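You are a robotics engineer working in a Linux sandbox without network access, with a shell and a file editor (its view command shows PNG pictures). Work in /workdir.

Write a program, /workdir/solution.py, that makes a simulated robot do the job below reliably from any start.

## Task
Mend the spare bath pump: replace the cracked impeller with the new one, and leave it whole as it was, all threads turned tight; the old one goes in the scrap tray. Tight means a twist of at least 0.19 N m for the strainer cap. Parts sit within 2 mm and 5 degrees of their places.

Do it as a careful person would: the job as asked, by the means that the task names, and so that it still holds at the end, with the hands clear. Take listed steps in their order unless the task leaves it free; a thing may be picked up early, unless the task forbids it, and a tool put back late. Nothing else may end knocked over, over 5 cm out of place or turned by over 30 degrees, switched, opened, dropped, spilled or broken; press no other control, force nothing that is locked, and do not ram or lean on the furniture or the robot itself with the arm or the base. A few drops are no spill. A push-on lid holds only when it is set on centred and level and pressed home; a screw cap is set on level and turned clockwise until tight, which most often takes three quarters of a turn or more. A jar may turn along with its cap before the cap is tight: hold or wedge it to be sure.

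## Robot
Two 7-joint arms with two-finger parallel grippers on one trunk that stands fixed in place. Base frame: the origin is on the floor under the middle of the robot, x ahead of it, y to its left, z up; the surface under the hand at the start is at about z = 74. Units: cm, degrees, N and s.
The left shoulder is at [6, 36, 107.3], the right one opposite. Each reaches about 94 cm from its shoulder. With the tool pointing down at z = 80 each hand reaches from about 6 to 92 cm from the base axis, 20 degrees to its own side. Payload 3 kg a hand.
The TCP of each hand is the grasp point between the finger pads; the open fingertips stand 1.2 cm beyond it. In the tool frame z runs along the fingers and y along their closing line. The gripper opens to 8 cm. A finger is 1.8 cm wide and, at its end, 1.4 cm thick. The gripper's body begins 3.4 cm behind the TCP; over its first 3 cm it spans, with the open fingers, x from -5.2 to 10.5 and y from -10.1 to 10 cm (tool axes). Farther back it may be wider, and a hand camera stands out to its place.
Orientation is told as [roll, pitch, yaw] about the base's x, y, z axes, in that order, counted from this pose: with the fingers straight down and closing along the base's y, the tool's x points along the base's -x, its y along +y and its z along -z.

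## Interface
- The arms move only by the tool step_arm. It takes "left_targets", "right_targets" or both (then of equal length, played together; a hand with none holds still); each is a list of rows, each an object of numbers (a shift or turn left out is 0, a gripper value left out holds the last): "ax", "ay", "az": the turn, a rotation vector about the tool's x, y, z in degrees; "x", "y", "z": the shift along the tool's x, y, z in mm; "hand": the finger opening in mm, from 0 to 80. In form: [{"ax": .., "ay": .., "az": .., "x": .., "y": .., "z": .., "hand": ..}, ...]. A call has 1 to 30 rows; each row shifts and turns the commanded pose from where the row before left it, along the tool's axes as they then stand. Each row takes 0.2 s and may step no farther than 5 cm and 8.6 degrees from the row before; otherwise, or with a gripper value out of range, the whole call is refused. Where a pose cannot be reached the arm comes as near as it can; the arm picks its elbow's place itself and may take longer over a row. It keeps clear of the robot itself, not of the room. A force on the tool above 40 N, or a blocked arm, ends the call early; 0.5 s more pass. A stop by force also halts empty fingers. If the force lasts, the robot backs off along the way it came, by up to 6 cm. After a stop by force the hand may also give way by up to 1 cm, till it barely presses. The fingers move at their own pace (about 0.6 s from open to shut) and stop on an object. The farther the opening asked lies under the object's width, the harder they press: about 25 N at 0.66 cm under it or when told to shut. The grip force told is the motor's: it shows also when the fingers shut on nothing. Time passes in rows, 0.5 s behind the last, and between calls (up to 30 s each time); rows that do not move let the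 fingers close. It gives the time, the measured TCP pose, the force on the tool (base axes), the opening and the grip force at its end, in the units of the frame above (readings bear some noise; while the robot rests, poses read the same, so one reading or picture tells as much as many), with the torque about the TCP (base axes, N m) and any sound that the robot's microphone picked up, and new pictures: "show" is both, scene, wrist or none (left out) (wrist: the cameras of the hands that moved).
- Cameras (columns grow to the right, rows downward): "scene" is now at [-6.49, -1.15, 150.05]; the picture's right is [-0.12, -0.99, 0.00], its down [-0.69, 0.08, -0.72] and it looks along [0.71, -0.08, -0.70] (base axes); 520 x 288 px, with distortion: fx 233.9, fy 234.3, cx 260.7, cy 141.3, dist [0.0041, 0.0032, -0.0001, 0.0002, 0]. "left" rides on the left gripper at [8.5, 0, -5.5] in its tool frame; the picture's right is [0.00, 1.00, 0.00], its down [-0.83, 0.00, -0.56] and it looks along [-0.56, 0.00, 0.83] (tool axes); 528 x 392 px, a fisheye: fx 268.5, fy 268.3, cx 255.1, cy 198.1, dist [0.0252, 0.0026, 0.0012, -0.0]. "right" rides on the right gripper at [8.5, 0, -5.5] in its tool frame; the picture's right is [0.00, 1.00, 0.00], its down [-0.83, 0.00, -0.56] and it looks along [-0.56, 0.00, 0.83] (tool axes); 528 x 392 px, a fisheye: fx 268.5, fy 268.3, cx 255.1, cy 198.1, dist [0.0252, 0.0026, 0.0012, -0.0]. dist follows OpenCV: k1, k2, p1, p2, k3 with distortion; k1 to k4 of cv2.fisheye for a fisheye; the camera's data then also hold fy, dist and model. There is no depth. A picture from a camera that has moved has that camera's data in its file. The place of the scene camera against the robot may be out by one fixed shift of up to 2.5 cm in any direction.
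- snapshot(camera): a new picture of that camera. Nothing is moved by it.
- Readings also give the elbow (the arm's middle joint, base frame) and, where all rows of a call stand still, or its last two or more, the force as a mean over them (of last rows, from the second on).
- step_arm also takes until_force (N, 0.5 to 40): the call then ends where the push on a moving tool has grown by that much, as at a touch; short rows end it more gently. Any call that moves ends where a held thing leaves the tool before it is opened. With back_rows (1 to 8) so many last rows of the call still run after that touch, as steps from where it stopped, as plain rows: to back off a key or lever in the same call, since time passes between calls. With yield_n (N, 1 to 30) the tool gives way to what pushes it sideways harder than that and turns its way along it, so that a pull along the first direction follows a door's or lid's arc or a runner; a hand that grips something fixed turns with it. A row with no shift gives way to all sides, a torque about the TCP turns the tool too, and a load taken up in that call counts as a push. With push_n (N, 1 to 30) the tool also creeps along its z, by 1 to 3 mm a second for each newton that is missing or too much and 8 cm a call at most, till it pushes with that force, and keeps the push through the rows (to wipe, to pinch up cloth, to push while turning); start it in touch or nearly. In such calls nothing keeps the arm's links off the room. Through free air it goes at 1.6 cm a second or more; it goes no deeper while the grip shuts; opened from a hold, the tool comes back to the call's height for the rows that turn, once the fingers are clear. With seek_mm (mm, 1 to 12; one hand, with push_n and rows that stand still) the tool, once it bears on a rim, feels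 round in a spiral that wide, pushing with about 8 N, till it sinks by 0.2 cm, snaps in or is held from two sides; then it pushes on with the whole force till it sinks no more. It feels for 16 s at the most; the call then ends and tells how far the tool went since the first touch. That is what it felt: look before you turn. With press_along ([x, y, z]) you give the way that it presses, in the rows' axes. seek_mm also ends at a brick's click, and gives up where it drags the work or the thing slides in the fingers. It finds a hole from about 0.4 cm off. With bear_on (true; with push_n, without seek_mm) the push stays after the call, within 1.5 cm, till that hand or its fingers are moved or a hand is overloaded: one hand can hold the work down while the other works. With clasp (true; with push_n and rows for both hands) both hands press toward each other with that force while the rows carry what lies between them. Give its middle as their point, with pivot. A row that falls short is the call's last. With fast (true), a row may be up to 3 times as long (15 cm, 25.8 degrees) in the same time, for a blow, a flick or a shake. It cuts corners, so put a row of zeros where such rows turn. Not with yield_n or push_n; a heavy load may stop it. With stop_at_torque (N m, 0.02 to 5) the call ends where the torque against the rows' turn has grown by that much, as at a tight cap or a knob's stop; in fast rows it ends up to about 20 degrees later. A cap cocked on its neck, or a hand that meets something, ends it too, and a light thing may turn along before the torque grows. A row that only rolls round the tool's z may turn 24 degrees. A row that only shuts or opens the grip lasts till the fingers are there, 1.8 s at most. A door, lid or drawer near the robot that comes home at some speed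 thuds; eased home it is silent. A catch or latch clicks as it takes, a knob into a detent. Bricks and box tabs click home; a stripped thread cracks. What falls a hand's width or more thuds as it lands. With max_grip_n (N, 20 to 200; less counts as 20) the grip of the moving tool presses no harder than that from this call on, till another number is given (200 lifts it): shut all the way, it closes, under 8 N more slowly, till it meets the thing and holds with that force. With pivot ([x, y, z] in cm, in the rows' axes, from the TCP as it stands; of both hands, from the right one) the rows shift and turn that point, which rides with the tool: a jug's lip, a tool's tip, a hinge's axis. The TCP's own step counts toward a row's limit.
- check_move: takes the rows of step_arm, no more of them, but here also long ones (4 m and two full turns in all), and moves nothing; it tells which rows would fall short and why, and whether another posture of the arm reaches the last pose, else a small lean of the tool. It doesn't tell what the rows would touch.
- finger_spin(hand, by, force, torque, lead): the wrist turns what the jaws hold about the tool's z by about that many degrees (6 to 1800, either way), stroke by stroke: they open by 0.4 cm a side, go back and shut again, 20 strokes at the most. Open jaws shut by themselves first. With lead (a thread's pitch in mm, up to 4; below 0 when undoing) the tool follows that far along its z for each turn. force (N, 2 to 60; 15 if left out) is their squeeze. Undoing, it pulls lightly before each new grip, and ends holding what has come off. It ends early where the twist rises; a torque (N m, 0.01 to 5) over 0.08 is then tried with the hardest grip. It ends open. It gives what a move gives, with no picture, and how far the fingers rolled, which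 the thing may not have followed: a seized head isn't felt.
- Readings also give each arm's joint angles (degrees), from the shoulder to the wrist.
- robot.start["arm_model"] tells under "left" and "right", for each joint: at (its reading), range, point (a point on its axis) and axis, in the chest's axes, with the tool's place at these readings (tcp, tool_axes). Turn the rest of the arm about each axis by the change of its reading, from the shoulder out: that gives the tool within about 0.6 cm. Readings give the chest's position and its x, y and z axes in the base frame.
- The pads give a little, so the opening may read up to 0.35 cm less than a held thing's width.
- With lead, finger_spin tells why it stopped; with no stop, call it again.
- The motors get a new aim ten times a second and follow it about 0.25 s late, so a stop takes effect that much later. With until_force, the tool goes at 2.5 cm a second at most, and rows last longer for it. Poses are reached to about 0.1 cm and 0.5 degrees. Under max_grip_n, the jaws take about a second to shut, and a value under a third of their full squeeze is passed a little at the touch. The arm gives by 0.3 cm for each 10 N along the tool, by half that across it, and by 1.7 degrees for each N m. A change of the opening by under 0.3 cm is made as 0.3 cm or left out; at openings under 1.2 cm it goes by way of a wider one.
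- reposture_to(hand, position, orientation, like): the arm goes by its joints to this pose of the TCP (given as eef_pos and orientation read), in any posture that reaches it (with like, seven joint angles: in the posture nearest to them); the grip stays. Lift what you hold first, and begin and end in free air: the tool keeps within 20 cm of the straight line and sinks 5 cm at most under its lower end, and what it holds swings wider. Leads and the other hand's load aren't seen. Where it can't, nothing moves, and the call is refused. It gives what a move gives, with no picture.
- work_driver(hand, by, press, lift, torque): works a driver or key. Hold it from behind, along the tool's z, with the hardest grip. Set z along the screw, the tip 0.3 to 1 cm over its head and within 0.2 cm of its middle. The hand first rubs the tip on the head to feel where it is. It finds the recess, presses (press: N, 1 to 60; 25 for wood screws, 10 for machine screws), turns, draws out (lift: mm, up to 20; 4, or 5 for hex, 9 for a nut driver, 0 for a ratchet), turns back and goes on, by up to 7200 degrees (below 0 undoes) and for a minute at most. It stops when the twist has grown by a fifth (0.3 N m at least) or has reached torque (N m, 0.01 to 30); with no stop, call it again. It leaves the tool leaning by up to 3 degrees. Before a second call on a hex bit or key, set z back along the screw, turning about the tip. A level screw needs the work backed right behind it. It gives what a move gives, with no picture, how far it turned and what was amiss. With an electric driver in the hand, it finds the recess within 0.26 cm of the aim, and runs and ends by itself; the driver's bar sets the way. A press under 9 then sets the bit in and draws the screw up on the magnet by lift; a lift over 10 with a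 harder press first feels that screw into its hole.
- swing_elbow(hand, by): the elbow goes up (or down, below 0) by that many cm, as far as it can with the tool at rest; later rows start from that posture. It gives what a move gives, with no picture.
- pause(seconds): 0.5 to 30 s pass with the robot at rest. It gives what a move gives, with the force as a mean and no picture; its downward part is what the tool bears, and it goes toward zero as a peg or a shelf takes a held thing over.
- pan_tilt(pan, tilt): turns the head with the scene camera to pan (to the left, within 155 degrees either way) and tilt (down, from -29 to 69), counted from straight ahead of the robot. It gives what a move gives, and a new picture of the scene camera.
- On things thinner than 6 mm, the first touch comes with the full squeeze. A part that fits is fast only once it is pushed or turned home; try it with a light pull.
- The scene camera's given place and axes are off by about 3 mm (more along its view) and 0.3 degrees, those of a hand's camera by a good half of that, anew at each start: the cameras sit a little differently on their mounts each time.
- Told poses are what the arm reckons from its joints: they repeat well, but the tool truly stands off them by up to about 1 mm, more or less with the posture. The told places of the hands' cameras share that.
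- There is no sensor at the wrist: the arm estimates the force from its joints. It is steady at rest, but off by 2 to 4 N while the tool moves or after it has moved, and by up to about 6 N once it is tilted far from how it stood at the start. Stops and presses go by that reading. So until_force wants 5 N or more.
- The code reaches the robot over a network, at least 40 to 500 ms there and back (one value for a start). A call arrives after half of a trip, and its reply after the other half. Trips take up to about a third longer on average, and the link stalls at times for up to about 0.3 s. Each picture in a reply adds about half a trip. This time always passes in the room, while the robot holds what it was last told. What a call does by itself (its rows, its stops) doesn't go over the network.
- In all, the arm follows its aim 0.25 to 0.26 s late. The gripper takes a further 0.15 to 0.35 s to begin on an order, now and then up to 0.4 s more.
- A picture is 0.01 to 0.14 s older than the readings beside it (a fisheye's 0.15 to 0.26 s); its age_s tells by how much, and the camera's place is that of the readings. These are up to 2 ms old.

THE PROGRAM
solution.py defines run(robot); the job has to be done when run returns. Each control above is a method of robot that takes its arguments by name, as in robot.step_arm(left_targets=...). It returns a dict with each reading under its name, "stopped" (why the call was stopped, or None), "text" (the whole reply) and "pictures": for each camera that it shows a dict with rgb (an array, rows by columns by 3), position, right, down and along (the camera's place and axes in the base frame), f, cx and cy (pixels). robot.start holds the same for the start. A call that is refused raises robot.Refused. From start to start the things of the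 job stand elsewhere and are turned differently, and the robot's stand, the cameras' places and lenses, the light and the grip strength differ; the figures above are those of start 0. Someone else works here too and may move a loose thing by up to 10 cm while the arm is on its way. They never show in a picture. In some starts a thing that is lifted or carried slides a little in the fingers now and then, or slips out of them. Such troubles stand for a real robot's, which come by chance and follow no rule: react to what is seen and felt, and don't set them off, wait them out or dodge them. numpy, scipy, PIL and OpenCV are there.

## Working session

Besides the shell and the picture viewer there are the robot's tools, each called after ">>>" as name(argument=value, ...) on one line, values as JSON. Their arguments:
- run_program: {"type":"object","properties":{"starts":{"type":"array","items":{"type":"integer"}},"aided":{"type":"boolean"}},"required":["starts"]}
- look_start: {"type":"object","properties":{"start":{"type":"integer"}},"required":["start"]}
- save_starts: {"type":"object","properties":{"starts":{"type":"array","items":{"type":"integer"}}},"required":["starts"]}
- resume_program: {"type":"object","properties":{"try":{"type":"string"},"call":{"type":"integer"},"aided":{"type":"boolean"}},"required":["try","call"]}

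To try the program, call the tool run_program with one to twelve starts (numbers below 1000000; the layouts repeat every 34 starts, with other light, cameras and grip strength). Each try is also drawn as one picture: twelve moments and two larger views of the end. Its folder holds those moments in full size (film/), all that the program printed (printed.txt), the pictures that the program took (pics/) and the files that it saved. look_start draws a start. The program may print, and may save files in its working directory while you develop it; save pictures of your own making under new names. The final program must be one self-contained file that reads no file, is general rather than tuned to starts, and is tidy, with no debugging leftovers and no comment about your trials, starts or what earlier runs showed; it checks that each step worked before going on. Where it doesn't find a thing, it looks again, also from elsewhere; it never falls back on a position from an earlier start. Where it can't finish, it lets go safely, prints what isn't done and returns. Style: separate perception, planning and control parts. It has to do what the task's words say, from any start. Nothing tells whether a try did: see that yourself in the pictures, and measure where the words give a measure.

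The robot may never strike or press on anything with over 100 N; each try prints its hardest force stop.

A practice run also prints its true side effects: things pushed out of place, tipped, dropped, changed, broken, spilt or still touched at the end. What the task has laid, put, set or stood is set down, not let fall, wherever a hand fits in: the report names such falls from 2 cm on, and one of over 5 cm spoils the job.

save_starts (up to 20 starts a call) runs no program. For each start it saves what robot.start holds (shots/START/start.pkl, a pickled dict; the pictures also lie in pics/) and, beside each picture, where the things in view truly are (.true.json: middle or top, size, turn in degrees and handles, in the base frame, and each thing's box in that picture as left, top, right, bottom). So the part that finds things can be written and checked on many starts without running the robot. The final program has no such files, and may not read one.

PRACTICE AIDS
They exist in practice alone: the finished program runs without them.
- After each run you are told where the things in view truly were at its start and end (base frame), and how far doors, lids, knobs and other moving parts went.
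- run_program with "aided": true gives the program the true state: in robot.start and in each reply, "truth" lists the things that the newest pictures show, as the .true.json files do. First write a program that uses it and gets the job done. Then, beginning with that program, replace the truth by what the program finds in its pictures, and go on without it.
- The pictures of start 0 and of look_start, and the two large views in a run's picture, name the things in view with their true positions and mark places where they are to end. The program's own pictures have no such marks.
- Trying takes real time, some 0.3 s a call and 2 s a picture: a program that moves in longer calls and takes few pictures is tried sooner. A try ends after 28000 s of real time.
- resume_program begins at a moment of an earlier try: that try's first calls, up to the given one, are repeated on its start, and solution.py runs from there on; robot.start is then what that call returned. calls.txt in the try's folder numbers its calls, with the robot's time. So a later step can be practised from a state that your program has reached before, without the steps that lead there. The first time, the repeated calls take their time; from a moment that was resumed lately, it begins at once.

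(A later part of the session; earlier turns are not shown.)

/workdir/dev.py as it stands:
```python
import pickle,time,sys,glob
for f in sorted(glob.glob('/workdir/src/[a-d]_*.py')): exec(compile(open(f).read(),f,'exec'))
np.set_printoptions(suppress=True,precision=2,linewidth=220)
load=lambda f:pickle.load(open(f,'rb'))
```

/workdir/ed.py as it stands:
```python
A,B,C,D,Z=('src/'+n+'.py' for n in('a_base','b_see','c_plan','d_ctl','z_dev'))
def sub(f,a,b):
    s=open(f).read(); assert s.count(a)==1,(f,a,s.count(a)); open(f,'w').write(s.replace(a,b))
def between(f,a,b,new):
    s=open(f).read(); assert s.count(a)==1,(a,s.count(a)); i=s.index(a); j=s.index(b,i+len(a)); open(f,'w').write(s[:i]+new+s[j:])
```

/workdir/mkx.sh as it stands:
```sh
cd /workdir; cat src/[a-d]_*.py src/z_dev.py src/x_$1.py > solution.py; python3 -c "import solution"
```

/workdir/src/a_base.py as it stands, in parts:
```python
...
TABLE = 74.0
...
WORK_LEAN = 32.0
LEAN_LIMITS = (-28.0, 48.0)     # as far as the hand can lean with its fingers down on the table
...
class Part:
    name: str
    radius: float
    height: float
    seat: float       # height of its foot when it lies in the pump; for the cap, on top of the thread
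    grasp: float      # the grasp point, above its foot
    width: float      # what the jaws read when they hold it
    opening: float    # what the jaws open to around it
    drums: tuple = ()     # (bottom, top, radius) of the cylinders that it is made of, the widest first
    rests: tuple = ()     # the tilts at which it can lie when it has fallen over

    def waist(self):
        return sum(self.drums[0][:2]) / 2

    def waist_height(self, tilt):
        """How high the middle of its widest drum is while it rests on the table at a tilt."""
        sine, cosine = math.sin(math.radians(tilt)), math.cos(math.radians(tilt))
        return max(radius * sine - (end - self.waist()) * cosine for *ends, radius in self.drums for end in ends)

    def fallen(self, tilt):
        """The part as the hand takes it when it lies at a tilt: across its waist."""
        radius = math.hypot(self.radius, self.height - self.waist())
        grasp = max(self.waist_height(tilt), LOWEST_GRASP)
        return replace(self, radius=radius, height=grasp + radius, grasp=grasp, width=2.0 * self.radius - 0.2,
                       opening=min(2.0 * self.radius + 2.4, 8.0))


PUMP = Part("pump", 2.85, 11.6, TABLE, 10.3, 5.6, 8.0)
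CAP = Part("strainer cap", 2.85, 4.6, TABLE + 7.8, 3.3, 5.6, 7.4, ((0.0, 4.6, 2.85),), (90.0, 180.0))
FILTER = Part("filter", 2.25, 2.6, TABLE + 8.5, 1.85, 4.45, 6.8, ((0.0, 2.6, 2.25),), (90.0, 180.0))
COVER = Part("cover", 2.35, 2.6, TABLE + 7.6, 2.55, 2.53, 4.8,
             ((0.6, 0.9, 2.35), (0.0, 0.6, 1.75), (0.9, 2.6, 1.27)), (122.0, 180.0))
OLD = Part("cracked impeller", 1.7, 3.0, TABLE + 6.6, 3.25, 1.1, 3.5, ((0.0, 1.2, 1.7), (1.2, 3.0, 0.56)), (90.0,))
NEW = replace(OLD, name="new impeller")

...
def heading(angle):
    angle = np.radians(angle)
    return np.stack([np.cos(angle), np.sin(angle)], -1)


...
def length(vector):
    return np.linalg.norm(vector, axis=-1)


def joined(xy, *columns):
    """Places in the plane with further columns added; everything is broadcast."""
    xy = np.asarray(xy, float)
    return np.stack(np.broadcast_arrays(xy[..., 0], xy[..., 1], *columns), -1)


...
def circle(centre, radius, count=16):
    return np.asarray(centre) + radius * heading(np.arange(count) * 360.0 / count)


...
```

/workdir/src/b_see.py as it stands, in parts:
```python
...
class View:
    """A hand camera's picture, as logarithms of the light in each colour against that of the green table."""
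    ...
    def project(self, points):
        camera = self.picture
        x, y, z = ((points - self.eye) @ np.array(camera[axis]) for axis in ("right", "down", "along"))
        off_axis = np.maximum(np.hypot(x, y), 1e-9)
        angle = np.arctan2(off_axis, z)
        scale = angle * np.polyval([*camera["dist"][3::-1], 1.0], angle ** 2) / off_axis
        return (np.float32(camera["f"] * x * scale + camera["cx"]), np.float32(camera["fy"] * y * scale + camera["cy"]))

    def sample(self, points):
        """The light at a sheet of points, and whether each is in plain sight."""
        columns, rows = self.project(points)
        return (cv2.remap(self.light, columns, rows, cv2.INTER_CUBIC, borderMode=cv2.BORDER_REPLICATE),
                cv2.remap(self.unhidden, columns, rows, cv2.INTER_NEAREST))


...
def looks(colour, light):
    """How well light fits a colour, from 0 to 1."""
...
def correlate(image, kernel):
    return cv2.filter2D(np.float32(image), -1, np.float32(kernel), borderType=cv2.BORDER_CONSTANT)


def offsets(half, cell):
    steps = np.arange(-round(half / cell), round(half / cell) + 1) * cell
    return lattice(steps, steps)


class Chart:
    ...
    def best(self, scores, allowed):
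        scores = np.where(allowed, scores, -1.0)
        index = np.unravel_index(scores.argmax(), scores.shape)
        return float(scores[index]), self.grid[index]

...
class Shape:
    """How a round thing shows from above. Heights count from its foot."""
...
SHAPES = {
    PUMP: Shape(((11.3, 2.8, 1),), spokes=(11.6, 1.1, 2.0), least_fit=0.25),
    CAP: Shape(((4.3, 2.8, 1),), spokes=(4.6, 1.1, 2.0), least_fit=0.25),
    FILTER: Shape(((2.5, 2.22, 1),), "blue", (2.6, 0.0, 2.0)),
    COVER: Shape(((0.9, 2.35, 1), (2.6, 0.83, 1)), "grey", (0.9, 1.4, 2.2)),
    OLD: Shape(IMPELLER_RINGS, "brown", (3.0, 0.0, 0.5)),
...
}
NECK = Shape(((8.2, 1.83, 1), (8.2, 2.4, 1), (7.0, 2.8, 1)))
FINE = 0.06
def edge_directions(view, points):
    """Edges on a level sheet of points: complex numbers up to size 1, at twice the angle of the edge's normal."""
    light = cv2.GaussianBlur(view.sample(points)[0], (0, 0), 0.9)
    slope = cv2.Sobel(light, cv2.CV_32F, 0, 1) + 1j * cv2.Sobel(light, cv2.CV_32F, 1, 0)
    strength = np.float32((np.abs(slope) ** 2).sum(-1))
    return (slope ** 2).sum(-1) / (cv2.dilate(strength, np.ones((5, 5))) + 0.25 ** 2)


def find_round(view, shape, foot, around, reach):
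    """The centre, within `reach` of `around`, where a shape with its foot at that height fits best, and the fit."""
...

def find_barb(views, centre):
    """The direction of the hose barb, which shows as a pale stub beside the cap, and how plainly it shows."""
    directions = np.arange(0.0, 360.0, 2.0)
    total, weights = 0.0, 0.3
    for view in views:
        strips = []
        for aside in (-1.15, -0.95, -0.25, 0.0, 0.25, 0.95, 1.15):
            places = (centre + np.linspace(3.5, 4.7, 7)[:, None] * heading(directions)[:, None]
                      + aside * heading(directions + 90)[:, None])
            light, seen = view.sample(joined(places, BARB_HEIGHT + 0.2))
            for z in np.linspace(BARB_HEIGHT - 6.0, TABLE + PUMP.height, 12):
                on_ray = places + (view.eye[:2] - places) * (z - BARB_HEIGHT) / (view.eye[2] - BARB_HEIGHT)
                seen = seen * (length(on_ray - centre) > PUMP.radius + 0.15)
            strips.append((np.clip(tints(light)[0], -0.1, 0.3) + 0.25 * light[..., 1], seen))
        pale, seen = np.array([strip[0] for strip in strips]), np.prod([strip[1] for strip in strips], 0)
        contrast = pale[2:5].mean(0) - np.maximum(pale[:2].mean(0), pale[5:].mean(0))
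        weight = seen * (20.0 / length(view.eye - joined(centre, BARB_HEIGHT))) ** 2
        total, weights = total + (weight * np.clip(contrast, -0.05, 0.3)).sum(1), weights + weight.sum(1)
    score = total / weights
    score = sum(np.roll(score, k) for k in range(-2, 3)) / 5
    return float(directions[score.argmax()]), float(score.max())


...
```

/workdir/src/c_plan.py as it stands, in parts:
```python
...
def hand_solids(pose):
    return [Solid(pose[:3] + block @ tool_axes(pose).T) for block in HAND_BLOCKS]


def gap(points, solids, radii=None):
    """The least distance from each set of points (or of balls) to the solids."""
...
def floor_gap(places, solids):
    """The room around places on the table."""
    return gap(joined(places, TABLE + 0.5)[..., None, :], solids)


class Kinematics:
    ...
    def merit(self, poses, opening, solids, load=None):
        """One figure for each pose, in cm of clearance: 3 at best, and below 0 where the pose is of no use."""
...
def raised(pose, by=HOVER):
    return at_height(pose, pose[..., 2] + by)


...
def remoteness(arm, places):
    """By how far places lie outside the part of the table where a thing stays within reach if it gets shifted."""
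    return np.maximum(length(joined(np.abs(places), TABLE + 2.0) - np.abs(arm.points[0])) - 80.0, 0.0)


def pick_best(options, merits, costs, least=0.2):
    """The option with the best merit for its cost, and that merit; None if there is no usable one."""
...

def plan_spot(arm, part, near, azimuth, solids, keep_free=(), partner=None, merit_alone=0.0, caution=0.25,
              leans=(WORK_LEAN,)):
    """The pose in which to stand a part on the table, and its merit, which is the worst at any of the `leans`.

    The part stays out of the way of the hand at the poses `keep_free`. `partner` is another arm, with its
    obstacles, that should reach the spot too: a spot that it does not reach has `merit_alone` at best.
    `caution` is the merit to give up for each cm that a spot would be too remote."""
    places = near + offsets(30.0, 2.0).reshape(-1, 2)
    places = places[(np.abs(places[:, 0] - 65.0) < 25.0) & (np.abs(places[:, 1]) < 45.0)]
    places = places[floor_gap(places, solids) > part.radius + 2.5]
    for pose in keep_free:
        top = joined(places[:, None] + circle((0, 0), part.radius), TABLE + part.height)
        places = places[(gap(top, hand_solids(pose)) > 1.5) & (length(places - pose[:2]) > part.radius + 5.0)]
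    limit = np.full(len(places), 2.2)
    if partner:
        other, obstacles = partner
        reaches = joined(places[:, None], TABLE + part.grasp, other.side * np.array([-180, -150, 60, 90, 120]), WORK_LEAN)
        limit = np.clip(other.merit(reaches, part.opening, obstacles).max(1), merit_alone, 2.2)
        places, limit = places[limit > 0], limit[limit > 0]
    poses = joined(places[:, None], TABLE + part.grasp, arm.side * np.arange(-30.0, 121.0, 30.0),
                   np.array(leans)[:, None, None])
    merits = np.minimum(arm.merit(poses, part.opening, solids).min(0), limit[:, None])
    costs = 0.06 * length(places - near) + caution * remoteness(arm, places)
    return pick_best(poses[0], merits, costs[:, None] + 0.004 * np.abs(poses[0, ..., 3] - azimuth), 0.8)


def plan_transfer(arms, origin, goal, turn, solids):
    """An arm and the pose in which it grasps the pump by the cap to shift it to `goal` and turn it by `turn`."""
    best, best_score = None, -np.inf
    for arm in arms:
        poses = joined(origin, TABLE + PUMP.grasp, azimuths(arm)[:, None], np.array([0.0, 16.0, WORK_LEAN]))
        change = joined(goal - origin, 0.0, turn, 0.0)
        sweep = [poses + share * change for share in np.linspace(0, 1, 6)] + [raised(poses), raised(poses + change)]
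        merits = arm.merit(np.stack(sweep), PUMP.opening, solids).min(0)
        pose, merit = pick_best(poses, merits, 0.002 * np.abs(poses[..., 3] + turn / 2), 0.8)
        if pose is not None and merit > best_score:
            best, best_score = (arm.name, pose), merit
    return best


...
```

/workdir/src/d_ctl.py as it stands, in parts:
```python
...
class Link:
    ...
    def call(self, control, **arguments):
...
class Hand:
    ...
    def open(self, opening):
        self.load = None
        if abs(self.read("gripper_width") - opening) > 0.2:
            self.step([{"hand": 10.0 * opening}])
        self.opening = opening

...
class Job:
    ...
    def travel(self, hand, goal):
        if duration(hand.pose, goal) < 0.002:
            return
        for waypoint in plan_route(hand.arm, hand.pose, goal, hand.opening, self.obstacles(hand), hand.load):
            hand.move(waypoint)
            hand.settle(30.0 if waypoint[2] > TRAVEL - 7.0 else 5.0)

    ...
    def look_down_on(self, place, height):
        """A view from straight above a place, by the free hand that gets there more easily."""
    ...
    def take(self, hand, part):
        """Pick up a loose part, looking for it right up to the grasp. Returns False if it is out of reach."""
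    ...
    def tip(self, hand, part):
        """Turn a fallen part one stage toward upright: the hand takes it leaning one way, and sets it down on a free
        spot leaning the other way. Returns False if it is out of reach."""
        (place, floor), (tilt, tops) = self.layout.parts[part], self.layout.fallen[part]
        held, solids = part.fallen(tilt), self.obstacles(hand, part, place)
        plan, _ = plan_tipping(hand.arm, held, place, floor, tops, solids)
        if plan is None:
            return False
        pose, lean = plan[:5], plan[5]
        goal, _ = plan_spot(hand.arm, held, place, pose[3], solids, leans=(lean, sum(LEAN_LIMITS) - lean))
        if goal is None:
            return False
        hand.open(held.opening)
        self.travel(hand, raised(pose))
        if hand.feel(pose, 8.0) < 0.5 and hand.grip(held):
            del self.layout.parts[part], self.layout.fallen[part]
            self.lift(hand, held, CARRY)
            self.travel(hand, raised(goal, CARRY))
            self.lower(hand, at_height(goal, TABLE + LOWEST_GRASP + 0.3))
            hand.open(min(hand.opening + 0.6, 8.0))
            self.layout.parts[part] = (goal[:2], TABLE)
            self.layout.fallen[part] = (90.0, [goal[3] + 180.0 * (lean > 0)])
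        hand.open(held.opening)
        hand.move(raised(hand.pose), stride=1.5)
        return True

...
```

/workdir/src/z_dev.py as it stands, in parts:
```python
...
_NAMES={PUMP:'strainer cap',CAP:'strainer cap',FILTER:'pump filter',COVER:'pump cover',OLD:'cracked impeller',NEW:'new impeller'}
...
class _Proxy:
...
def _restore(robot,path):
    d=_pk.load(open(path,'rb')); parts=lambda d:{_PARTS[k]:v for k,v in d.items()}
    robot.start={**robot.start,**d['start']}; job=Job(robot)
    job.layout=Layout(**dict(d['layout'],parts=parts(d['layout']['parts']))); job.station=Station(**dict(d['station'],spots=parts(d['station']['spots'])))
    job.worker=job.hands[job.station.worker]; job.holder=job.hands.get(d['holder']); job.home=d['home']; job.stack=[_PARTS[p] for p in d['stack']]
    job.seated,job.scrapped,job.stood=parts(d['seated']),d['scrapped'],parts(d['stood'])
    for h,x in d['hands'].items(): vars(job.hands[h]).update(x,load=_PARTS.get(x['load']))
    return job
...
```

View /workdir/view/a.png

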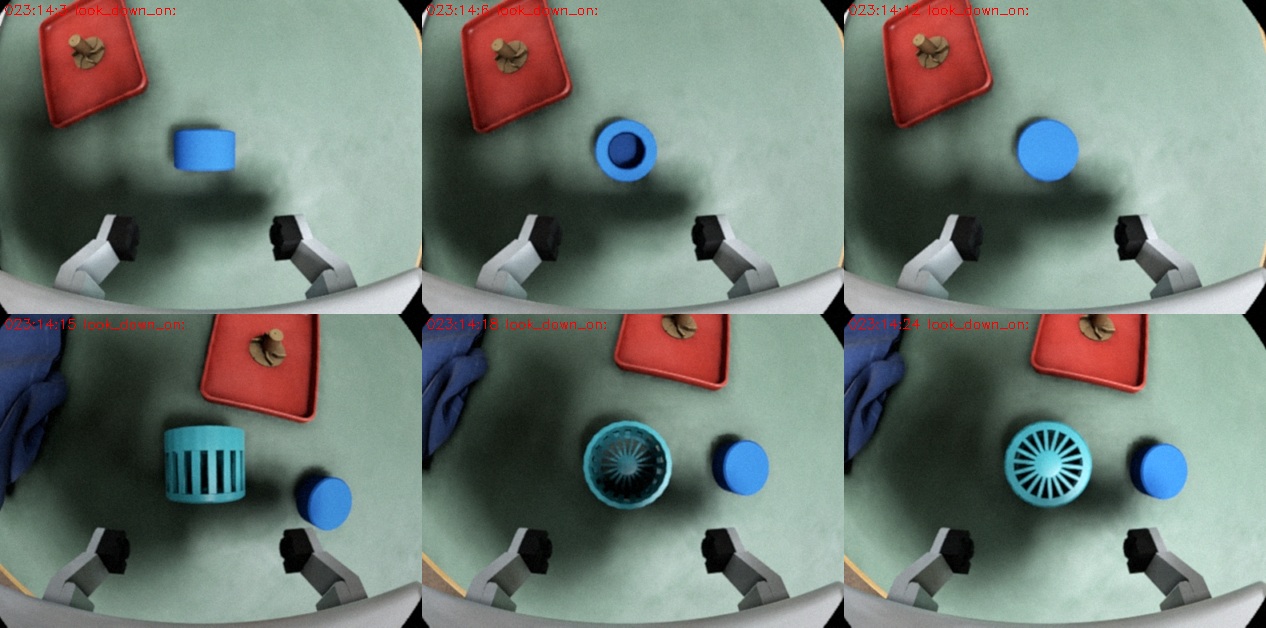

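```bash
cd /workdir; python3 - <<'E'
from ed import *
between(C,'''def plan_spot(''','''def plan_transfer(''','''def free_places(part, near, solids):
    places = near + offsets(30.0, 2.0).reshape(-1, 2)
    places = places[(np.abs(places[:, 0] - 65.0) < 25.0) & (np.abs(places[:, 1]) < 45.0)]
    return places[floor_gap(places, solids) > part.radius + 2.5]


def pick_spot(arm, part, places, near, azimuth, lean, solids, limit=2.2, caution=0.25):
    """The best pose for leaving a part at one of the places, and its merit, which counts up to a `limit` that may
    differ by place. `caution` is the merit to give up for each cm that a place is too remote."""
    poses = joined(places[:, None], TABLE + part.grasp, arm.side * np.arange(-30.0, 121.0, 30.0), lean)
    merits = np.minimum(arm.merit(poses, part.opening, solids), np.reshape(limit, (-1, 1)))
    costs = 0.06 * length(places - near) + caution * remoteness(arm, places)
    return pick_best(poses, merits, costs[:, None] + 0.004 * np.abs(poses[..., 3] - azimuth), 0.8)


def plan_tipping_spot(arm, part, near, azimuth, lean, solids):
    """Where to set a fallen part down at a lean, if possible with room all round for the next stage."""
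    places = free_places(part, near, solids)
    return pick_spot(arm, part, places, near, azimuth, lean, solids, np.clip(0.25 * floor_gap(places, solids), 1.0, 3.0))


def plan_spot(arm, part, near, azimuth, solids, keep_free=(), partner=None, merit_alone=0.0, caution=0.25):
    """The pose in which to stand a part on the table, and its merit.

    The part stays out of the way of the hand at the poses `keep_free`. `partner` is another arm, with its
    obstacles, that should reach the spot too: a spot that it does not reach has `merit_alone` at best."""
    places = free_places(part, near, solids)
    for pose in keep_free:
        top = joined(places[:, None] + circle((0, 0), part.radius), TABLE + part.height)
        places = places[(gap(top, hand_solids(pose)) > 1.5) & (length(places - pose[:2]) > part.radius + 5.0)]
    limit = 2.2
    if partner:
        other, obstacles = partner
        sides = other.side * np.array([-180.0, -150.0, 60.0, 90.0, 120.0])
        reaches = joined(places[:, None], TABLE + part.grasp, sides, WORK_LEAN)
        limit = np.clip(other.merit(reaches, part.opening, obstacles).max(1), merit_alone, limit)
        places, limit = places[limit > 0], limit[limit > 0]
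    return pick_spot(arm, part, places, near, azimuth, WORK_LEAN, solids, limit, caution)


''')
sub(D,"plan_spot(hand.arm, held, place, pose[3], solids, leans=(lean, sum(LEAN_LIMITS) - lean))","plan_tipping_spot(hand.arm, held, place, pose[3], lean, solids)")
E
cat > src/x_tip.py <<'E'
def _truth(hand,part):
    r=hand.link.call('snapshot',camera=hand.name); t=[t for t in r['truth'] if t['name']==_NAMES[part]]
    return t[0] if t else None
def _shoot(job,part,tag):
    w=job.worker; L=job.layout
    job.look_down_on(L.parts[part][0],104.0); t=_truth(w,part); c=np.array(t['centre'][:2]); L.parts[part]=(c,TABLE)
    job.look_down_on(c,92.0)
    print(part.name[:6],tag,'v%d'%_S['n'],t['centre'],t['yaw'],t['tilt']); return t,c
def run(robot):
    R=_Proxy(robot); job=_restore(R,'/workdir/runs/021_start14/s226_put_in_NEW.pkl'); w=job.worker; L=job.layout
    try:
        for part in (NEW,COVER):
            L.fallen[part]=(0.0,np.arange(0,360,15.)); sgn=-1
            for k in range(5):
                ok=job.tip(w,part); top=L.fallen[part][1][0]
                t,c=_shoot(job,part,'%d %s top %.0f'%(k,ok,top))
                if t['tilt']<10: L.fallen.pop(part); break
                if t['tilt']>175: L.fallen[part]=(180.0,np.arange(0,360,15.)); sgn=1; continue
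                L.fallen[part]=(float(t['tilt']),[top+(180 if sgn<0 and part is NEW else 0)])
                L.parts[part]=(c-sgn*heading(top)*(part.height/2-part.waist())*math.sin(math.radians(t['tilt'])),TABLE)
        for part in (NEW,COVER,FILTER,CAP):
            for k in range(3):
                if part in L.fallen or not job.take(w,part): break
                pose,_=plan_tipping_spot(w.arm,part,np.array([70.,-25]),0,32,job.obstacles(w)); goal=raised(pose,10); goal[4]-=20+15*k
                job.travel(w,goal); w.open(part.opening); L.parts[part]=(pose[:2],TABLE); w.link.call('pause',seconds=2)
                t,c=_shoot(job,part,'drop %d from %s'%(k,pose[:2]))
                if t['tilt']>10: L.fallen[part]=(float(t['tilt']),[0])
    except Exception: print(_tb.format_exc()[-900:])
    open('log.txt','w').write('\n'.join(_LOG)+'\n')
E
bash mkx.sh tip
```

```text
(no output)
```

>>> resume_program(try="021_start14", call=226, aided=true)

```text
start 14: the program ran to its end; ended at 600 s after 174 calls; force stops 0; side effects: pump body is still touched; picture: runs/024_start14/film.png
truly, at the start (base frame, cm): spare bath pump middle [76.2, -12.1, 78.1], turned 96.0 degrees; new impeller middle [63.1, 19.9, 75.9], turned 108.0 degrees; pump filter middle [77.2, -12.0, 83.8], turned 96.0 degrees; strainer cap middle [77.2, -12.0, 83.3], turned 96.0 degrees; pump scrap top [67.8, -30.1, 74.4], turned 109.0 degrees; spares dish middle [63.1, 19.9, 74.8], turned 108.0 degrees; yellow t-shirt middle [42.2, 31.6, 77.2], its own corners (two of the hem, then the upper outer ends) [[50.1, 32.0, 74.1], [42.9, 31.2, 74.1], [37.3, 41.4, 74.1], [47.7, 23.9, 74.1]], the middle of its top edge [33.8, 33.8, 74.5], 20% lying open; scrap tray middle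 [67.8, -30.1, 74.8], turned 109.0 degrees; blue shorts middle [43.1, -49.6, 77.4], its own corners (two of the hem, then the upper outer ends) [[47.7, -50.6, 74.1], [46.8, -37.7, 74.1], [36.4, -37.8, 74.5], [33.8, -52.6, 74.2]], the middle of its top edge [41.1, -42.0, 74.1], 18% lying open; spare bath pump leaflet middle [42.6, -9.5, 87.3], turned 88.0 degrees
truly, at the end (base frame, cm): spare bath pump middle [70.5, -7.1, 78.1], turned 153.0 degrees; new impeller middle [69.3, -13.1, 75.1], turned -41.0 degrees; pump cover middle [68.5, -19.1, 75.3], turned -68.0 degrees; pump filter middle [82.1, -53.4, 75.3], turned -147.0 degrees; strainer cap middle [75.2, -16.1, 76.3], turned -62.0 degrees; cracked impeller middle [68.0, -30.2, 75.9], turned 148.0 degrees; pump scrap top [67.8, -30.1, 74.4], turned 109.0 degrees; scrap tray middle [67.8, -30.1, 74.8], turned 109.0 degrees; spares dish middle [63.1, 19.9, 74.8], turned 108.0 degrees; spare bath pump leaflet middle [42.6, -9.5, 87.3], turned 88.0 degrees; blue shorts middle [43.1, -49.6, 77.4], its own corners (two of the hem, then the upper outer ends) [[47.7, -50.6, 74.1], [46.8, -37.7, 74.1], [36.4, -37.8, 74.5], [33.8, -52.6, 74.2]], the middle of its top edge [41.1, -42.0, 74.1], 18% lying open
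new im 0 True top 90 v3 [79.2, -45.7, 75.1] -170.0 115
new im 1 True top 60 v6 [79.3, -44.8, 75.5] -52.0 0
cover 0 True top 210 v9 [55.6, -20.8, 75.3] 142.0 0
new im drop 0 from [ 62. -15.] v14 [69.3, -13.1, 75.1] -41.0 115
cover drop 0 from [ 60. -19.] v19 [69.1, -19.0, 75.3] 141.0 0
cover drop 1 from [ 60. -19.] v24 [68.5, -19.1, 75.3] -68.0 180
filter drop 0 from [ 76. -43.] v29 [76.2, -43.4, 75.3] 178.0 0
filter drop 1 from [ 76. -43.] v34 [82.1, -53.4, 75.3] -147.0 180
```

```bash
cd /workdir; python3 - <<'E'
from dev import *
ims=[]
for r,n,z in(('024',3,75.2),('024',14,75.2),('024',24,76.2),('024',19,75.6),('023',18,78.5),('023',24,78.5),('023',6,76.6),('024',6,75.5)):
    p=load(f'runs/{r}_start14/v{n:03d}.pkl'); v=View(p,p['hand'][p['cam']][1]); g=v.eye[:2]+offsets(3.5,0.025)
    im=cv2.remap(p['rgb'][...,::-1],*v.project(joined(g,z)),cv2.INTER_CUBIC)
    for k in range(-3,4): im[140+40*k,:6]=255; im[:6,140+40*k]=255
    ims.append(im)
cv2.imwrite('view/a.png',np.vstack([np.hstack(ims[:4]),np.hstack(ims[4:])]))
E
```

```text
(no output)
```

View /workdir/view/a.png

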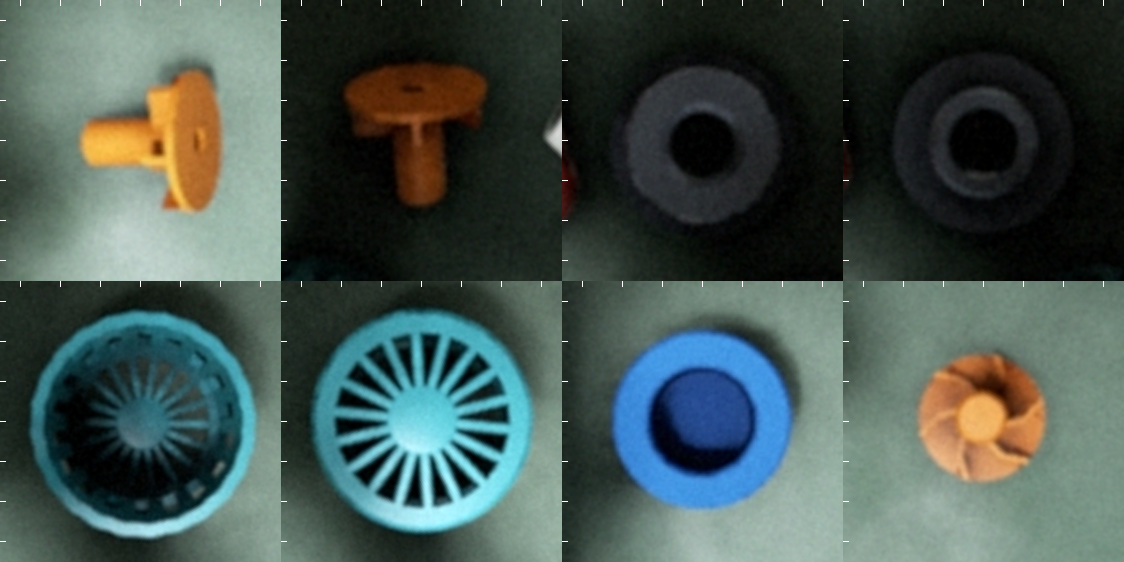

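```bash
cd /workdir; python3 - <<'E'
from ed import *
sub(A,"    rests: tuple = ()     # the tilts at which it can lie when it has fallen over","    side_tilt: float = 90.0     # the tilt at which it lies on its side")
sub(A,"((0.0, 4.6, 2.85),), (90.0, 180.0))","((0.0, 4.6, 2.85),))")
sub(A,"((0.0, 2.6, 2.25),), (90.0, 180.0))","((0.0, 2.6, 2.25),))")
sub(A,"((0.6, 0.9, 2.35), (0.0, 0.6, 1.75), (0.9, 2.6, 1.27)), (122.0, 180.0))","((0.6, 0.9, 2.35), (0.0, 0.6, 1.85), (0.9, 2.6, 1.27)), 122.0)")
sub(A,"3.25, 1.1, 3.5, ((0.0, 1.2, 1.7), (1.2, 3.0, 0.56)), (90.0,))","3.25, 1.1, 3.5,\n           ((0.0, 0.6, 1.7), (0.6, 1.1, 1.4), (1.1, 3.0, 0.56)), 115.0)")
sub(B,'''NECK = Shape(''','''UPSIDE_DOWN = {
    CAP: Shape(((4.6, 2.8, 1), (4.6, 2.45, 3)), "teal", (4.6, 1.0, 2.8)),
    FILTER: Shape(((2.5, 2.22, 1), (2.6, 1.3, 3)), "blue", (2.6, 1.4, 2.1)),
    COVER: Shape(((2.6, 1.87, 3), (2.6, 0.83, 1)), "grey", (2.6, 1.0, 1.8)),
}
COLOURS = {CAP: "teal", FILTER: "blue", COVER: "grey", OLD: "brown", NEW: "orange"}
NECK = Shape(''')
sub(B,'''def find_barb(''','''def outline_on_side(part, top, eye_height, nearby):
    """What a part on its side, with its top toward an azimuth, covers around its waist when seen from above."""
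    tilt = math.radians(part.side_tilt)
    axis, across = joined(math.sin(tilt) * heading(top), math.cos(tilt)), joined(heading(top + 90.0), 0.0)
    rim = circle((0, 0), 1.0, 24) @ np.array([across, np.cross(axis, across)])
    cell, mask = length(nearby[0, 1] - nearby[0, 0]), np.zeros(nearby.shape[:2], np.uint8)
    for *ends, radius in part.drums:
        points = np.vstack([(end - part.waist()) * axis + radius * rim for end in ends])
        seen = points[:, :2] * eye_height / (eye_height - points[:, 2:])
        corners = np.int32(16 * (seen - nearby[0, 0])[:, ::-1] / cell)
        cv2.fillConvexPoly(mask, cv2.convexHull(corners), 255, cv2.LINE_AA, 4)
    return cv2.GaussianBlur(np.float32(mask) / 255, (0, 0), 0.8)


def find_on_side(view, part, floor, around, reach):
    """Where the waist of a part that lies on its side is, the fit, and the way its top points."""
    z = floor + part.waist_height(part.side_tilt)
    nearby, grid = offsets(5.0, 2 * FINE), around + offsets(reach + 5.0, 2 * FINE)
    edges = edge_directions(view, joined(grid, z))
    colour, results = looks(COLOURS[part], view.sample(joined(grid, z))[0]), []
    for top in np.arange(0.0, 360.0 if len(part.drums) > 1 else 180.0, 6.0):
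        inside = outline_on_side(part, top, view.eye[2] - z, nearby)
        kernel = (cv2.Sobel(inside, cv2.CV_32F, 0, 1) + 1j * cv2.Sobel(inside, cv2.CV_32F, 1, 0)) ** 2
        kernel /= np.abs(kernel).sum()
        fit = correlate(edges.real, kernel.real) + correlate(edges.imag, kernel.imag)
        fit *= np.clip(correlate(colour, inside / inside.sum()) / 0.5, 0.0, 1.0) * (length(grid - around) <= reach)
        index = np.unravel_index(fit.argmax(), fit.shape)
        results.append((grid[index], float(fit[index]), top))
    return max(results, key=lambda result: result[1])


def find_anyhow(view, part, floor, around, reach):
    """How a part best seems to lie: (place, fit, tilt, the ways in which its top may point)."""
    place, fit, top = find_on_side(view, part, floor, around, reach)
    guesses = [(place, fit, part.side_tilt, [top] if len(part.drums) > 1 else [top, top + 180.0]),
               (*find_round(view, SHAPES[part], floor, around, reach), 0.0, [])]
    if part in UPSIDE_DOWN:
        place, fit = find_round(view, UPSIDE_DOWN[part], floor, around, reach)
        guesses.append((place, 1.3 * fit, 180.0, np.arange(0.0, 360.0, 15.0)))
    return max(guesses, key=lambda guess: guess[1])


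def find_barb(''')
E
cat > e19.py <<'E'
from dev import *
import glob,collections
N={CAP:'strainer cap',FILTER:'pump filter',COVER:'pump cover',OLD:'cracked impeller',NEW:'new impeller'}
R=collections.defaultdict(list)
for f in sorted(sum((glob.glob(f'runs/{r}/v*.pkl') for r in sys.argv[1:]),[])):
    p=load(f); h=p['hand'][p['cam']]
    if 'survey' in p['who'] or h[0][4]>60 or 'grasp' in p['who']: continue
    v=View(p,h[1])
    for part,n in N.items():
        t=[t for t in p['truth'] or [] if t['name']==n]
        if not t or t[0]['centre'][2]>77.5: continue
        t=t[0]; c=np.array(t['centre'][:2]); off=length(c-v.eye[:2])/(v.eye[2]-75)
        if off>0.6: continue
        key=(part.name[:6],int(round(t['tilt']/5)*5),'near' if off<0.2 else 'far')
        if len(R[key])>=12: continue
        fl=74.4 if t['tilt']==0 and t['foot_top_z'][0]>74.2 else 74.
        s=find_on_side(v,part,fl,c,3); u=find_round(v,SHAPES[part],fl,c,3); d=find_round(v,UPSIDE_DOWN[part],fl,c,3) if part in UPSIDE_DOWN else (c,0)
        R[key].append((u[1],d[1],s[1],length(s[0]-c),s[2]))
for k,r in sorted(R.items()):
    r=np.array(r); print(k,len(r),*('%s %.2f-%.2f'%(n,c.min(),c.max()) for n,c in zip(('up','down','side'),r.T)),'down/up %.2f-%.2f side/up %.2f-%.2f'%(*np.percentile(r[:,1]/(r[:,0]+1e-3),[0,100]),*np.percentile(r[:,2]/(r[:,0]+1e-3),[0,100])),*((r[:5,3],r[:5,4]) if 0<k[1]<180 else ()))
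E
python3 e19.py 023_start14 024_start14 021_start9 021_start13 021_start2 | tr -d "'"
```

```text
(cover, 0, far) 12 up 0.29-0.56 down 0.22-0.42 side 0.28-0.36 down/up 0.51-0.76 side/up 0.57-1.13
(cover, 0, near) 8 up 0.34-0.58 down 0.19-0.32 side 0.22-0.38 down/up 0.46-0.67 side/up 0.51-0.79
(cover, 15, far) 6 up 0.19-0.39 down 0.21-0.34 side 0.24-0.32 down/up 0.57-1.09 side/up 0.70-1.31 [1.08 0.76 1.4  0.72 0.97] [252. 354. 228.   6. 204.]
(cover, 15, near) 2 up 0.28-0.31 down 0.26-0.26 side 0.30-0.30 down/up 0.81-0.92 side/up 0.97-1.08 [0.76 0.72] [0. 6.]
(cover, 180, far) 2 up 0.45-0.45 down 0.21-0.22 side 0.27-0.28 down/up 0.47-0.49 side/up 0.60-0.61
(cover, 180, near) 1 up 0.29-0.29 down 0.55-0.55 side 0.41-0.41 down/up 1.89-1.89 side/up 1.39-1.39
(cracke, 0, far) 12 up 0.36-0.47 down 0.00-0.00 side 0.21-0.32 down/up 0.00-0.00 side/up 0.52-0.75
(cracke, 0, near) 1 up 0.50-0.50 down 0.00-0.00 side 0.34-0.34 down/up 0.00-0.00 side/up 0.67-0.67
(filter, 0, far) 12 up 0.38-0.71 down 0.17-0.24 side 0.24-0.35 down/up 0.27-0.44 side/up 0.36-0.64
(filter, 0, near) 6 up 0.70-0.74 down 0.19-0.23 side 0.26-0.33 down/up 0.26-0.32 side/up 0.36-0.44
(filter, 90, near) 6 up 0.31-0.33 down 0.21-0.22 side 0.59-0.63 down/up 0.65-0.69 side/up 1.79-1.98 [0.24 0.24 0.27 0.12 0.12] [90. 90. 90. 90. 90.]
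(filter, 180, far) 2 up 0.69-0.70 down 0.68-0.71 side 0.27-0.28 down/up 0.98-1.01 side/up 0.38-0.41
(filter, 180, near) 4 up 0.70-0.73 down 0.65-0.69 side 0.28-0.29 down/up 0.91-0.96 side/up 0.38-0.41
(new im, 0, far) 7 up 0.05-0.52 down 0.00-0.00 side 0.05-0.26 down/up 0.00-0.00 side/up 0.25-1.43
(new im, 0, near) 6 up 0.50-0.58 down 0.00-0.00 side 0.17-0.28 down/up 0.00-0.00 side/up 0.35-0.53
(new im, 115, far) 8 up 0.17-0.23 down 0.00-0.00 side 0.42-0.47 down/up 0.00-0.00 side/up 1.88-2.70 [1.33 1.33 1.44 1.44 1.08] [  6.   6.   6.   6. 354.]
(new im, 115, near) 5 up 0.09-0.22 down 0.00-0.00 side 0.31-0.43 down/up 0.00-0.00 side/up 2.00-3.61 [1.32 1.32 1.2  0.96 0.85] [270. 270. 270.   6.   0.]
(strain, 0, far) 12 up 0.36-0.47 down 0.24-0.33 side 0.23-0.31 down/up 0.57-0.89 side/up 0.59-0.70
(strain, 0, near) 3 up 0.46-0.48 down 0.29-0.32 side 0.28-0.30 down/up 0.61-0.68 side/up 0.61-0.65
(strain, 90, near) 6 up 0.08-0.09 down 0.23-0.25 side 0.40-0.47 down/up 2.56-2.94 side/up 4.70-5.63 [0.38 0.38 0.54 0.27 0.27] [120. 120.  30. 120. 120.]
(strain, 180, far) 7 up 0.09-0.15 down 0.11-0.23 side 0.09-0.24 down/up 0.91-2.30 side/up 0.63-2.00
(strain, 180, near) 4 up 0.11-0.22 down 0.27-0.64 side 0.10-0.29 down/up 2.41-3.62 side/up 0.93-1.66
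```

```bash
cd /workdir && wc -l src/*.py && cat src/a_base.py && cat mk.sh mkx.sh ed.py
```

```text
  164 src/a_base.py
  329 src/b_see.py
  477 src/c_plan.py
  786 src/d_ctl.py
   29 src/x_tip.py
   82 src/z_dev.py
 1867 total
"""Replace the cracked impeller of the spare bath pump.

The pump is stood on a free spot where one hand can hold its body from the side. The other hand unscrews the
strainer cap, lays out filter, cover and old impeller, fits the new impeller, builds the pump up again and turns
the cap tight. The old impeller then goes into the scrap tray and the pump back to where it stood.

Units are cm, degrees and N, in the base frame. A tool pose is [x, y, z, azimuth, lean]: the hand leans from the
vertical by `lean` toward `azimuth`, camera uppermost, and its fingers close level.
"""
import math
from contextlib import suppress
from dataclasses import dataclass, field, replace

import cv2
import numpy as np
from scipy.sparse.csgraph import dijkstra
from scipy.spatial import ConvexHull
from scipy.spatial.transform import Rotation


# ======================================================================================================
# The things of the job, and geometry
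# ======================================================================================================

TABLE = 74.0
TRAVEL = 112.0
UP = np.array([0.0, 0.0, 1.0])
SIDE = {"left": 1, "right": -1}
OTHER = {"left": "right", "right": "left"}
CAMERA_IN_TOOL = np.array([8.5, 0.0, -5.5])

WORK_LEAN = 32.0
LEAN_LIMITS = (-28.0, 48.0)     # as far as the hand can lean with its fingers down on the table
LOWEST_GRASP = 1.7
HOLD_LEAN = 82.5
HOLD_HEIGHT = TABLE + 5.4
STROKE = 60.0
HOVER = 5.5
CARRY = 3.0
PITCH = 0.3
THREAD_LENGTH = 0.8
TIGHT = 0.4

DISH_SIZE = (13.0, 10.0)
DISH_FLOOR = TABLE + 0.4
DISH_RIM = TABLE + 1.6
LEAFLET_WIDTH = 42.0
LEAFLET_PROFILE = ((0.0, 0.0), (13.0, 26.5), (16.0, 26.5), (19.3, 0.0))
CLOTHES_HEIGHT = 12.0
NECK_HEIGHT = TABLE + 8.2
BARB_REACH = 4.9
BARB_HEIGHT = TABLE + 6.0


@dataclass(frozen=True)
class Part:
    name: str
    radius: float
    height: float
    seat: float       # height of its foot when it lies in the pump; for the cap, on top of the thread
    grasp: float      # the grasp point, above its foot
    width: float      # what the jaws read when they hold it
    opening: float    # what the jaws open to around it
    drums: tuple = ()     # (bottom, top, radius) of the cylinders that it is made of, the widest first
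    side_tilt: float = 90.0     # the tilt at which it lies on its side

    def waist(self):
        return sum(self.drums[0][:2]) / 2

    def waist_height(self, tilt):
        """How high the middle of its widest drum is while it rests on the table at a tilt."""
        sine, cosine = math.sin(math.radians(tilt)), math.cos(math.radians(tilt))
        return max(radius * sine - (end - self.waist()) * cosine for *ends, radius in self.drums for end in ends)

    def fallen(self, tilt):
        """The part as the hand takes it when it lies at a tilt: across its waist."""
        radius = math.hypot(self.radius, self.height - self.waist())
        grasp = max(self.waist_height(tilt), LOWEST_GRASP)
        return replace(self, radius=radius, height=grasp + radius, grasp=grasp, width=2.0 * self.radius - 0.2,
                       opening=min(2.0 * self.radius + 2.4, 8.0))


PUMP = Part("pump", 2.85, 11.6, TABLE, 10.3, 5.6, 8.0)
CAP = Part("strainer cap", 2.85, 4.6, TABLE + 7.8, 3.3, 5.6, 7.4, ((0.0, 4.6, 2.85),))
FILTER = Part("filter", 2.25, 2.6, TABLE + 8.5, 1.85, 4.45, 6.8, ((0.0, 2.6, 2.25),))
COVER = Part("cover", 2.35, 2.6, TABLE + 7.6, 2.55, 2.53, 4.8,
             ((0.6, 0.9, 2.35), (0.0, 0.6, 1.85), (0.9, 2.6, 1.27)), 122.0)
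OLD = Part("cracked impeller", 1.7, 3.0, TABLE + 6.6, 3.25, 1.1, 3.5,
           ((0.0, 0.6, 1.7), (0.6, 1.1, 1.4), (1.1, 3.0, 0.56)), 115.0)
NEW = replace(OLD, name="new impeller")


class Trouble(Exception):
    """A step did not work out."""


def wrap(angle):
    return (angle + 180.0) % 360.0 - 180.0


def heading(angle):
    angle = np.radians(angle)
    return np.stack([np.cos(angle), np.sin(angle)], -1)


def bearing(vector):
    return np.degrees(np.arctan2(vector[..., 1], vector[..., 0]))


def length(vector):
    return np.linalg.norm(vector, axis=-1)


def joined(xy, *columns):
    """Places in the plane with further columns added; everything is broadcast."""
    xy = np.asarray(xy, float)
    return np.stack(np.broadcast_arrays(xy[..., 0], xy[..., 1], *columns), -1)


def at_height(pose, z):
    return joined(pose[..., :2], z, pose[..., 3], pose[..., 4])


def tool_axes(pose):
    """The tool's x, y and z axes as columns."""
    out = joined(heading(pose[..., 3]), 0.0)
    lean = np.radians(pose[..., 4:5])
    x = np.sin(lean) * UP - np.cos(lean) * out
    z = -np.sin(lean) * out - np.cos(lean) * UP
    return np.stack([x, np.cross(z, x), z], -1)


def rectangle(centre, yaw, size):
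    along, across = heading(yaw) * size[0] / 2, heading(yaw + 90) * size[1] / 2
    return np.array([centre + i * along + j * across for i, j in ((1, 1), (-1, 1), (-1, -1), (1, -1))])


def circle(centre, radius, count=16):
    return np.asarray(centre) + radius * heading(np.arange(count) * 360.0 / count)


def lattice(xs, ys):
    return np.stack(np.meshgrid(xs, ys, indexing="ij"), -1)


def lies_in(place, dish, margin=0.0):
    return dish is not None and all(abs((place - dish[0]) @ heading(dish[1] + turn)) < size / 2 - margin
                                    for turn, size in zip((0, 90), DISH_SIZE))


@dataclass
class Layout:
    """Where things stand: each of dish, tray and leaflet as (centre, yaw)."""
    pump: np.ndarray = None
    barb: float = None
    dish: tuple = None
    tray: tuple = None
    leaflet: tuple = None     # the middle of its foot line, and the way it faces
    heaps: list = field(default_factory=list)
    parts: dict = field(default_factory=dict)     # loose parts: (place, height of the surface under them)
    fallen: dict = field(default_factory=dict)    # those not upright: (tilt, the ways in which their top may point)

    def floor_at(self, place):
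        return DISH_FLOOR if lies_in(place, self.dish) or lies_in(place, self.tray) else TABLE
#!/bin/bash
cd /workdir
if [ "$1" = final ]; then cat src/[a-d]_*.py > solution.py; else cat src/[a-d]_*.py src/z_dev.py > solution.py; fi
python3 -c "import solution" && wc -l solution.py
cd /workdir; cat src/[a-d]_*.py src/z_dev.py src/x_$1.py > solution.py; python3 -c "import solution"
A,B,C,D,Z=('src/'+n+'.py' for n in('a_base','b_see','c_plan','d_ctl','z_dev'))
def sub(f,a,b):
    s=open(f).read(); assert s.count(a)==1,(f,a,s.count(a)); open(f,'w').write(s.replace(a,b))
def between(f,a,b,new):
    s=open(f).read(); assert s.count(a)==1,(a,s.count(a)); i=s.index(a); j=s.index(b,i+len(a)); open(f,'w').write(s[:i]+new+s[j:])
```

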